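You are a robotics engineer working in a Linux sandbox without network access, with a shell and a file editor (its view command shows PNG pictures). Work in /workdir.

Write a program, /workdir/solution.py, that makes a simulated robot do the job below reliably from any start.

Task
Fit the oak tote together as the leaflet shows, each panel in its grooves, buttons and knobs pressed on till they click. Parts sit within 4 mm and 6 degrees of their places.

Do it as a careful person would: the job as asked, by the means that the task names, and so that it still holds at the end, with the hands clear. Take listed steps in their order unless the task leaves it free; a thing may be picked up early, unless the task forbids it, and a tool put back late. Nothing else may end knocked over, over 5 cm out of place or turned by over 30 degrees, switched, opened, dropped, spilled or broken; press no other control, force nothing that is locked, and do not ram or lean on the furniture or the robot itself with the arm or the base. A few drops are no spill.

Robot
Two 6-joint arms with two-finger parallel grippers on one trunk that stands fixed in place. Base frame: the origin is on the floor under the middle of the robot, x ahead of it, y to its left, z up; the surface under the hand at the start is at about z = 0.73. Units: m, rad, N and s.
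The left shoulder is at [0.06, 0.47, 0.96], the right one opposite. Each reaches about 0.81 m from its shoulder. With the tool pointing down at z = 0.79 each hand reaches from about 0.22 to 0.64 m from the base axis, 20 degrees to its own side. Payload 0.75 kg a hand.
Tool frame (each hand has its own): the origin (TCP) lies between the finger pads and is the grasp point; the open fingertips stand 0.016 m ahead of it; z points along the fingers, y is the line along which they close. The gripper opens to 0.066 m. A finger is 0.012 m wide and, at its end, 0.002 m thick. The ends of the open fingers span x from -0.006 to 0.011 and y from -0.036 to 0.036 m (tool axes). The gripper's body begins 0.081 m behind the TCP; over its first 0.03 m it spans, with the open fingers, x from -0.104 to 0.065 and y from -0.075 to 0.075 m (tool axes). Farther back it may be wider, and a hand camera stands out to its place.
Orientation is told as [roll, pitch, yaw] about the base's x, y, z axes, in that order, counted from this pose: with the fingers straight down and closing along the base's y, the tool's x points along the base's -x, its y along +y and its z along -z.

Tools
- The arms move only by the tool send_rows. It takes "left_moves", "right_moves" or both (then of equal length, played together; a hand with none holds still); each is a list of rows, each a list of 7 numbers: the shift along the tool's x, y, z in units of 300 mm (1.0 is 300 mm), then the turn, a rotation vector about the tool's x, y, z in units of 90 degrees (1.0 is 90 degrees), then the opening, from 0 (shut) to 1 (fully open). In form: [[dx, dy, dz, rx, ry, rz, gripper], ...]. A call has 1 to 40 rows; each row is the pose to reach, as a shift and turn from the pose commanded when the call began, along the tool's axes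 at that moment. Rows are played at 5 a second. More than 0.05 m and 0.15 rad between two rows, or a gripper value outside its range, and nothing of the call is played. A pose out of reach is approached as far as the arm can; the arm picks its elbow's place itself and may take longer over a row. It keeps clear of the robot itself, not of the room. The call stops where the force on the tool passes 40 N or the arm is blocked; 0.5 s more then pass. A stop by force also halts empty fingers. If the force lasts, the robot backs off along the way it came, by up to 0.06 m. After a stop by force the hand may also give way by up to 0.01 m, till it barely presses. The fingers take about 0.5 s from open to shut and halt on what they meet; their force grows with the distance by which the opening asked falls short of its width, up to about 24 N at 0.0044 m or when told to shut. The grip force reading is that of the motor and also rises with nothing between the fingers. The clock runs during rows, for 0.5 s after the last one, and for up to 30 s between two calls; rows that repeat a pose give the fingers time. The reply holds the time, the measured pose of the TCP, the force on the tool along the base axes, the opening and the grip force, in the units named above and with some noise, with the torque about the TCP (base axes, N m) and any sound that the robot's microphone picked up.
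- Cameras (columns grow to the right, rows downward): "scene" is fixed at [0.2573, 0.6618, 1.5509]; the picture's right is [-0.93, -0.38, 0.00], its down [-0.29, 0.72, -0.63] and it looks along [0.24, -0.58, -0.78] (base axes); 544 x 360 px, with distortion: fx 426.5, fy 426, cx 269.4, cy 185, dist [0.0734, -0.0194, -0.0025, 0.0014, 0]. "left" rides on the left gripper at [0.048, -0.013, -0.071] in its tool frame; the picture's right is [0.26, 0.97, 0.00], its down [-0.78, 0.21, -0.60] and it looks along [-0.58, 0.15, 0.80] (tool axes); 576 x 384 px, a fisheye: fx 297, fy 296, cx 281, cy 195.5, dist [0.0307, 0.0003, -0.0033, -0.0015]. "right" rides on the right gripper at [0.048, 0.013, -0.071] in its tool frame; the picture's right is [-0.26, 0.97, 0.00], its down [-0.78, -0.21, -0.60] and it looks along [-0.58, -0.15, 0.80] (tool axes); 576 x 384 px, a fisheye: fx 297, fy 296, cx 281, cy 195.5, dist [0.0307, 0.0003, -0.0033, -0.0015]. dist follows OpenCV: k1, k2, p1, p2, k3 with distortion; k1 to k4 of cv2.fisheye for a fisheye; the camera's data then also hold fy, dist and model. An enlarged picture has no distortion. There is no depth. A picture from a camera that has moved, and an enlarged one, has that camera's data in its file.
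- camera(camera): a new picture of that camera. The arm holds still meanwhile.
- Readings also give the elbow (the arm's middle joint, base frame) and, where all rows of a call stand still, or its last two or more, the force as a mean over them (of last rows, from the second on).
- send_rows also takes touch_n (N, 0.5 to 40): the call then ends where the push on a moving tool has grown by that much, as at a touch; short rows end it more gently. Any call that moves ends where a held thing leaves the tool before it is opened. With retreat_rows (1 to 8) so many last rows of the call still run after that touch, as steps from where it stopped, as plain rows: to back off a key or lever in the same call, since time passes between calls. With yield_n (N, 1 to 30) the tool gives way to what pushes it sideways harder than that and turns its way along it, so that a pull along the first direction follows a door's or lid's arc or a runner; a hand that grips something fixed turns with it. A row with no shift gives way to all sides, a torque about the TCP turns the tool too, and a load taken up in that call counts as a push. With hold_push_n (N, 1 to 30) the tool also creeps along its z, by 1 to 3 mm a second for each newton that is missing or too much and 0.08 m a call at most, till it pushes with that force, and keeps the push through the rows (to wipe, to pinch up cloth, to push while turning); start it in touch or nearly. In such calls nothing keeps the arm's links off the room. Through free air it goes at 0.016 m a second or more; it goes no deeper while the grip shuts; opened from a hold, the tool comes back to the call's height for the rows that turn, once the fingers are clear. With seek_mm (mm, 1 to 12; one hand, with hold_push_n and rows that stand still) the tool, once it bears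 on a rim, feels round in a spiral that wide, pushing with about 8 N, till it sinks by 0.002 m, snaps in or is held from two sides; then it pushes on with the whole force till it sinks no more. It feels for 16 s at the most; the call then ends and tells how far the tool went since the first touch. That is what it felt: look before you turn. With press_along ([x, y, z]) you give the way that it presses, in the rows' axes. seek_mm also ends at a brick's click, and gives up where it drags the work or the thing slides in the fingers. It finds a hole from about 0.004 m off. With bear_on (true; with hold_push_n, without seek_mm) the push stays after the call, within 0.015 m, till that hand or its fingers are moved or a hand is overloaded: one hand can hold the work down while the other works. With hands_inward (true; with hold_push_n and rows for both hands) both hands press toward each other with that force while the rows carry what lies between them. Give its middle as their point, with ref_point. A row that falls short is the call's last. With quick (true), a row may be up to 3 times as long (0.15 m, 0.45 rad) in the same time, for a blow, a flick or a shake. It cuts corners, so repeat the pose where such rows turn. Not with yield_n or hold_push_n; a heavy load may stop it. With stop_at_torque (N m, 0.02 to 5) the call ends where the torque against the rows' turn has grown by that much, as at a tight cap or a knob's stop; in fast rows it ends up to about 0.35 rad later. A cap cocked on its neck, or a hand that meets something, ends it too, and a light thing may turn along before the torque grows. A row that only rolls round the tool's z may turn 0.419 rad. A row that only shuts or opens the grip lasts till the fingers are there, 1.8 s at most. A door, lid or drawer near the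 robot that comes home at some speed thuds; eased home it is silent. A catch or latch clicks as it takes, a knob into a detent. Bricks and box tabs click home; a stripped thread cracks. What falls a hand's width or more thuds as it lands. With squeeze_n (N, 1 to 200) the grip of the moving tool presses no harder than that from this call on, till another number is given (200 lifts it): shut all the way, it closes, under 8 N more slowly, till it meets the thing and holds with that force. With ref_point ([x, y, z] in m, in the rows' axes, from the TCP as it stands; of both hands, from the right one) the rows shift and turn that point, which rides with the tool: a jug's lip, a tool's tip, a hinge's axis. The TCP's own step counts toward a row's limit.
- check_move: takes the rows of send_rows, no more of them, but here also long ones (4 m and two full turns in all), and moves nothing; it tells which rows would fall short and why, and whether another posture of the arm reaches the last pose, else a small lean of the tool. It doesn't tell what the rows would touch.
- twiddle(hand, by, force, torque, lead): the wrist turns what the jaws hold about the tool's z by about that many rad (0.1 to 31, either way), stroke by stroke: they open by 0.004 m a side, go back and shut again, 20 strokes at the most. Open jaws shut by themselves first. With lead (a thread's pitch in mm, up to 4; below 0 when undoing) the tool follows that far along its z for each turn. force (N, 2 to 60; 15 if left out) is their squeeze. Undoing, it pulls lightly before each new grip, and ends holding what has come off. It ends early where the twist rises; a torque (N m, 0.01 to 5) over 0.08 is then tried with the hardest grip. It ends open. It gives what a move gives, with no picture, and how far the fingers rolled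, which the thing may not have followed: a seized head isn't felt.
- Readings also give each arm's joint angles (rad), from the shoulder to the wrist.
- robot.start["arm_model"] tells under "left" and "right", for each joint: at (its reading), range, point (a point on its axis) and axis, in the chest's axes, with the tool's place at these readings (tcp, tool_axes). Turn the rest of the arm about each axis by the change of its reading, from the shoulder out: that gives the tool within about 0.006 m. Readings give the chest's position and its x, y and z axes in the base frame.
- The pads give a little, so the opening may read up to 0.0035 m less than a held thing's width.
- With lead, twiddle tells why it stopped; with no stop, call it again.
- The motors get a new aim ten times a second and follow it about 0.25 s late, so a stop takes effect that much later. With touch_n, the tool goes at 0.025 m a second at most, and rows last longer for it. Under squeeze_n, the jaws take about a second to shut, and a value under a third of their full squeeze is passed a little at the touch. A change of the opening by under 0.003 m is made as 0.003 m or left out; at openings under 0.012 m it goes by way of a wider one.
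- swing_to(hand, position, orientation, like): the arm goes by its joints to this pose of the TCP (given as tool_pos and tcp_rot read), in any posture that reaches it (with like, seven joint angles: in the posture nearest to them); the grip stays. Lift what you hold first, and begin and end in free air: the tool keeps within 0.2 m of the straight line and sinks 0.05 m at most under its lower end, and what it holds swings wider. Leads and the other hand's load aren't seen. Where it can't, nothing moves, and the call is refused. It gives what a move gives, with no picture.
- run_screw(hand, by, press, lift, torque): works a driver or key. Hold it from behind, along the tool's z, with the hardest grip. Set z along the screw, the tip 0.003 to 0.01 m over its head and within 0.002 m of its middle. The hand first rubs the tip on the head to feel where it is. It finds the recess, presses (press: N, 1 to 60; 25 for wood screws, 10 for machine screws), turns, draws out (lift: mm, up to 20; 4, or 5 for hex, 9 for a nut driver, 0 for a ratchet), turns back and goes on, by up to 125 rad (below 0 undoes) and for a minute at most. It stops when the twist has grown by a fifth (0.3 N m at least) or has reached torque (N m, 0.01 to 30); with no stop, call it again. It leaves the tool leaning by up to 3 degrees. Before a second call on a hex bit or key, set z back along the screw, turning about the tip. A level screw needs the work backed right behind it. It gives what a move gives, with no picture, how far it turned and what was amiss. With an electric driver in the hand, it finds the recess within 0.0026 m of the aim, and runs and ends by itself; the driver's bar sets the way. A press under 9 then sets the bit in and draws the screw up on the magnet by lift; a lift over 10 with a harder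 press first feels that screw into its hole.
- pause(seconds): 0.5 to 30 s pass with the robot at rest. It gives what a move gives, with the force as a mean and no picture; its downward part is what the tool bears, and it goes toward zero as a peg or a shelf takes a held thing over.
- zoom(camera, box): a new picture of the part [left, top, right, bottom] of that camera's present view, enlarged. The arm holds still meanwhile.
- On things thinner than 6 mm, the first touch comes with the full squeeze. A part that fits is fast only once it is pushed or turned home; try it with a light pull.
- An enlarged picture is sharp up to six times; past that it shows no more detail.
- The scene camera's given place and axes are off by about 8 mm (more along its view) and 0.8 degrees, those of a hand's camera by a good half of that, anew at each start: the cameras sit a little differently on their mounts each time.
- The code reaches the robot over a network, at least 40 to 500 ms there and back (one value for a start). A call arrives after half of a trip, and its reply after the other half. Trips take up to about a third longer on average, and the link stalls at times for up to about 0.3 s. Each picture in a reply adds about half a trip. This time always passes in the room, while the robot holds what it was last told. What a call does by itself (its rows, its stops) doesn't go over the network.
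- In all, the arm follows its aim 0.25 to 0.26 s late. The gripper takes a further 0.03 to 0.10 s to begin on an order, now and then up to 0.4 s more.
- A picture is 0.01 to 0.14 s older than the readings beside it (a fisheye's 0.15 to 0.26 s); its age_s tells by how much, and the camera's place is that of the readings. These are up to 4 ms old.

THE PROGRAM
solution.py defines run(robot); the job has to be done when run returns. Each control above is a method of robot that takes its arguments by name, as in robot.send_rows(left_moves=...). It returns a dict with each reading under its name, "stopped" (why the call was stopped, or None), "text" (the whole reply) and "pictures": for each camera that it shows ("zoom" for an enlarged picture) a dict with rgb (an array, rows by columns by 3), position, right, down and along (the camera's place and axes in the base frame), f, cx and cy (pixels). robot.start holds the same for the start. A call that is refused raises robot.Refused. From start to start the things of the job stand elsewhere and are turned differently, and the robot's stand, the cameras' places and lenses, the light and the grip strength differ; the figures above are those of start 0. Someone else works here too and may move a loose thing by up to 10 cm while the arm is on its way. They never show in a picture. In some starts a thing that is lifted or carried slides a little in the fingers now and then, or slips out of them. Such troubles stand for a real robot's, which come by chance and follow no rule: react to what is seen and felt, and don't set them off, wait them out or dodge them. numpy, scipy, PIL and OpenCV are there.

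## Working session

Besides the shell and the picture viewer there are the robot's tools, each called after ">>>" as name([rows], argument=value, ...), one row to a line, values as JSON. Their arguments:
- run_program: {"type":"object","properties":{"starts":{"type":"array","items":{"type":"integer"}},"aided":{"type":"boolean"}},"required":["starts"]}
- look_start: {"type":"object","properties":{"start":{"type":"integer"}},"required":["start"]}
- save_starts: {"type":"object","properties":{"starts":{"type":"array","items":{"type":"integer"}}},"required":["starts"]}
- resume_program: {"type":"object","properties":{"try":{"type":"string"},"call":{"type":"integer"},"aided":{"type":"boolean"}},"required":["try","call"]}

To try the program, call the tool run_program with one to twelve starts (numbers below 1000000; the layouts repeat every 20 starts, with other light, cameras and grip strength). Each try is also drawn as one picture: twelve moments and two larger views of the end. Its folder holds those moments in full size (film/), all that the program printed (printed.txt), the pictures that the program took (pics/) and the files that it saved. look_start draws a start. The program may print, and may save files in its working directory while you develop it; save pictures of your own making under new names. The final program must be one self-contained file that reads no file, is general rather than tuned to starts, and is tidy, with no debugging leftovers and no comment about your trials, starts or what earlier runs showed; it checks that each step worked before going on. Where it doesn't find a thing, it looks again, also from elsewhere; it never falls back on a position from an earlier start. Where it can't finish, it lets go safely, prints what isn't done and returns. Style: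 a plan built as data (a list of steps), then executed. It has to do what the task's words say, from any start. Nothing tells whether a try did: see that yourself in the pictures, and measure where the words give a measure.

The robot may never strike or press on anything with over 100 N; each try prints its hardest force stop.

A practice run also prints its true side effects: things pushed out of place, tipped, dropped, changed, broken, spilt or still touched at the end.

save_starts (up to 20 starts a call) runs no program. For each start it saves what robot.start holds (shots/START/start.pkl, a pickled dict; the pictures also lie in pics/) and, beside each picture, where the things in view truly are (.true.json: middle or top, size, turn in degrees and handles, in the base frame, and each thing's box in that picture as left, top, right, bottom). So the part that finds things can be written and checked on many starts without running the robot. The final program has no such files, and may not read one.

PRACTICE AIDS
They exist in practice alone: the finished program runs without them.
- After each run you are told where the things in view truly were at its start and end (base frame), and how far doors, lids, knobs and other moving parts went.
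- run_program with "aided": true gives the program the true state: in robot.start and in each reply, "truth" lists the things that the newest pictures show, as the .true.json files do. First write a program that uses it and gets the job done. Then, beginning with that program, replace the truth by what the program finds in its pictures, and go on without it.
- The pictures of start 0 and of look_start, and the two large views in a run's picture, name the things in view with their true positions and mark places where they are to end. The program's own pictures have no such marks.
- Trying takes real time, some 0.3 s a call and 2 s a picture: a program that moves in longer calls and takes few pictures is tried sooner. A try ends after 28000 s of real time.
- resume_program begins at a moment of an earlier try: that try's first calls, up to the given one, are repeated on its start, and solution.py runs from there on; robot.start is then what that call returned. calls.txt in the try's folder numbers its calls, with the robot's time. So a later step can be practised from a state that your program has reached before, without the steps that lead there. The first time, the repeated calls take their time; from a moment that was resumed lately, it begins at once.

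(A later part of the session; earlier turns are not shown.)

View /tmp/s236.png

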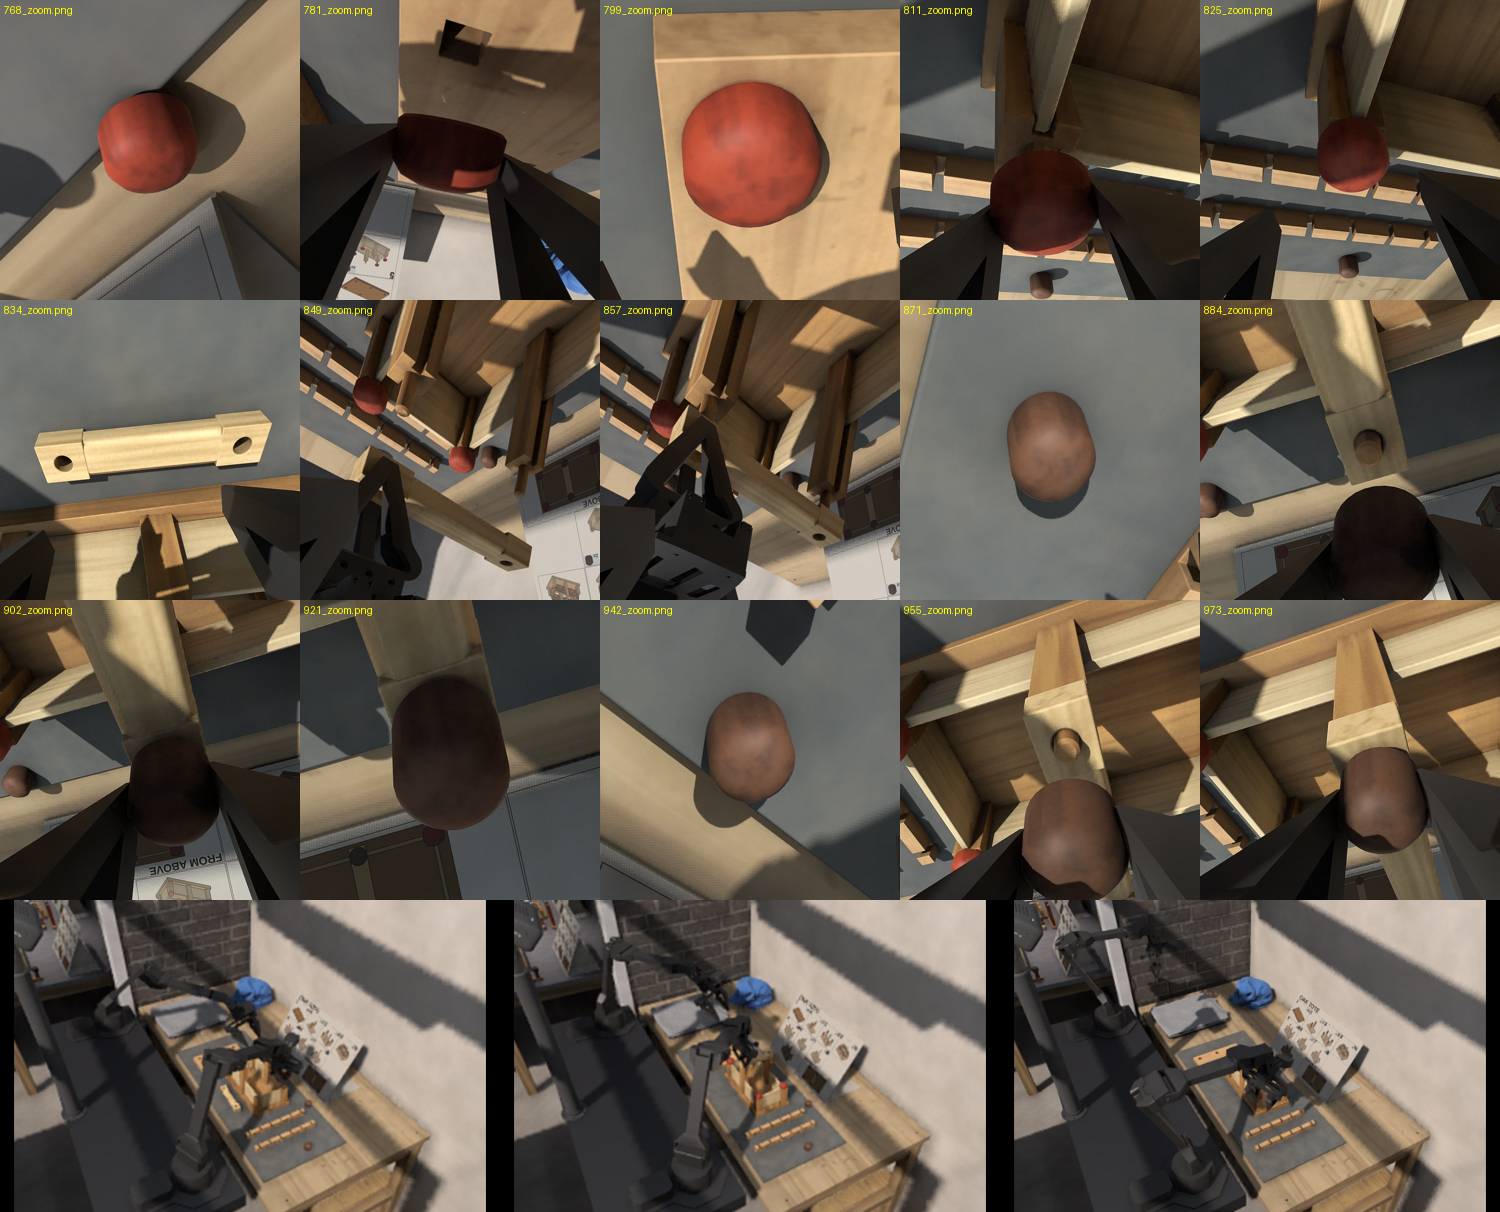

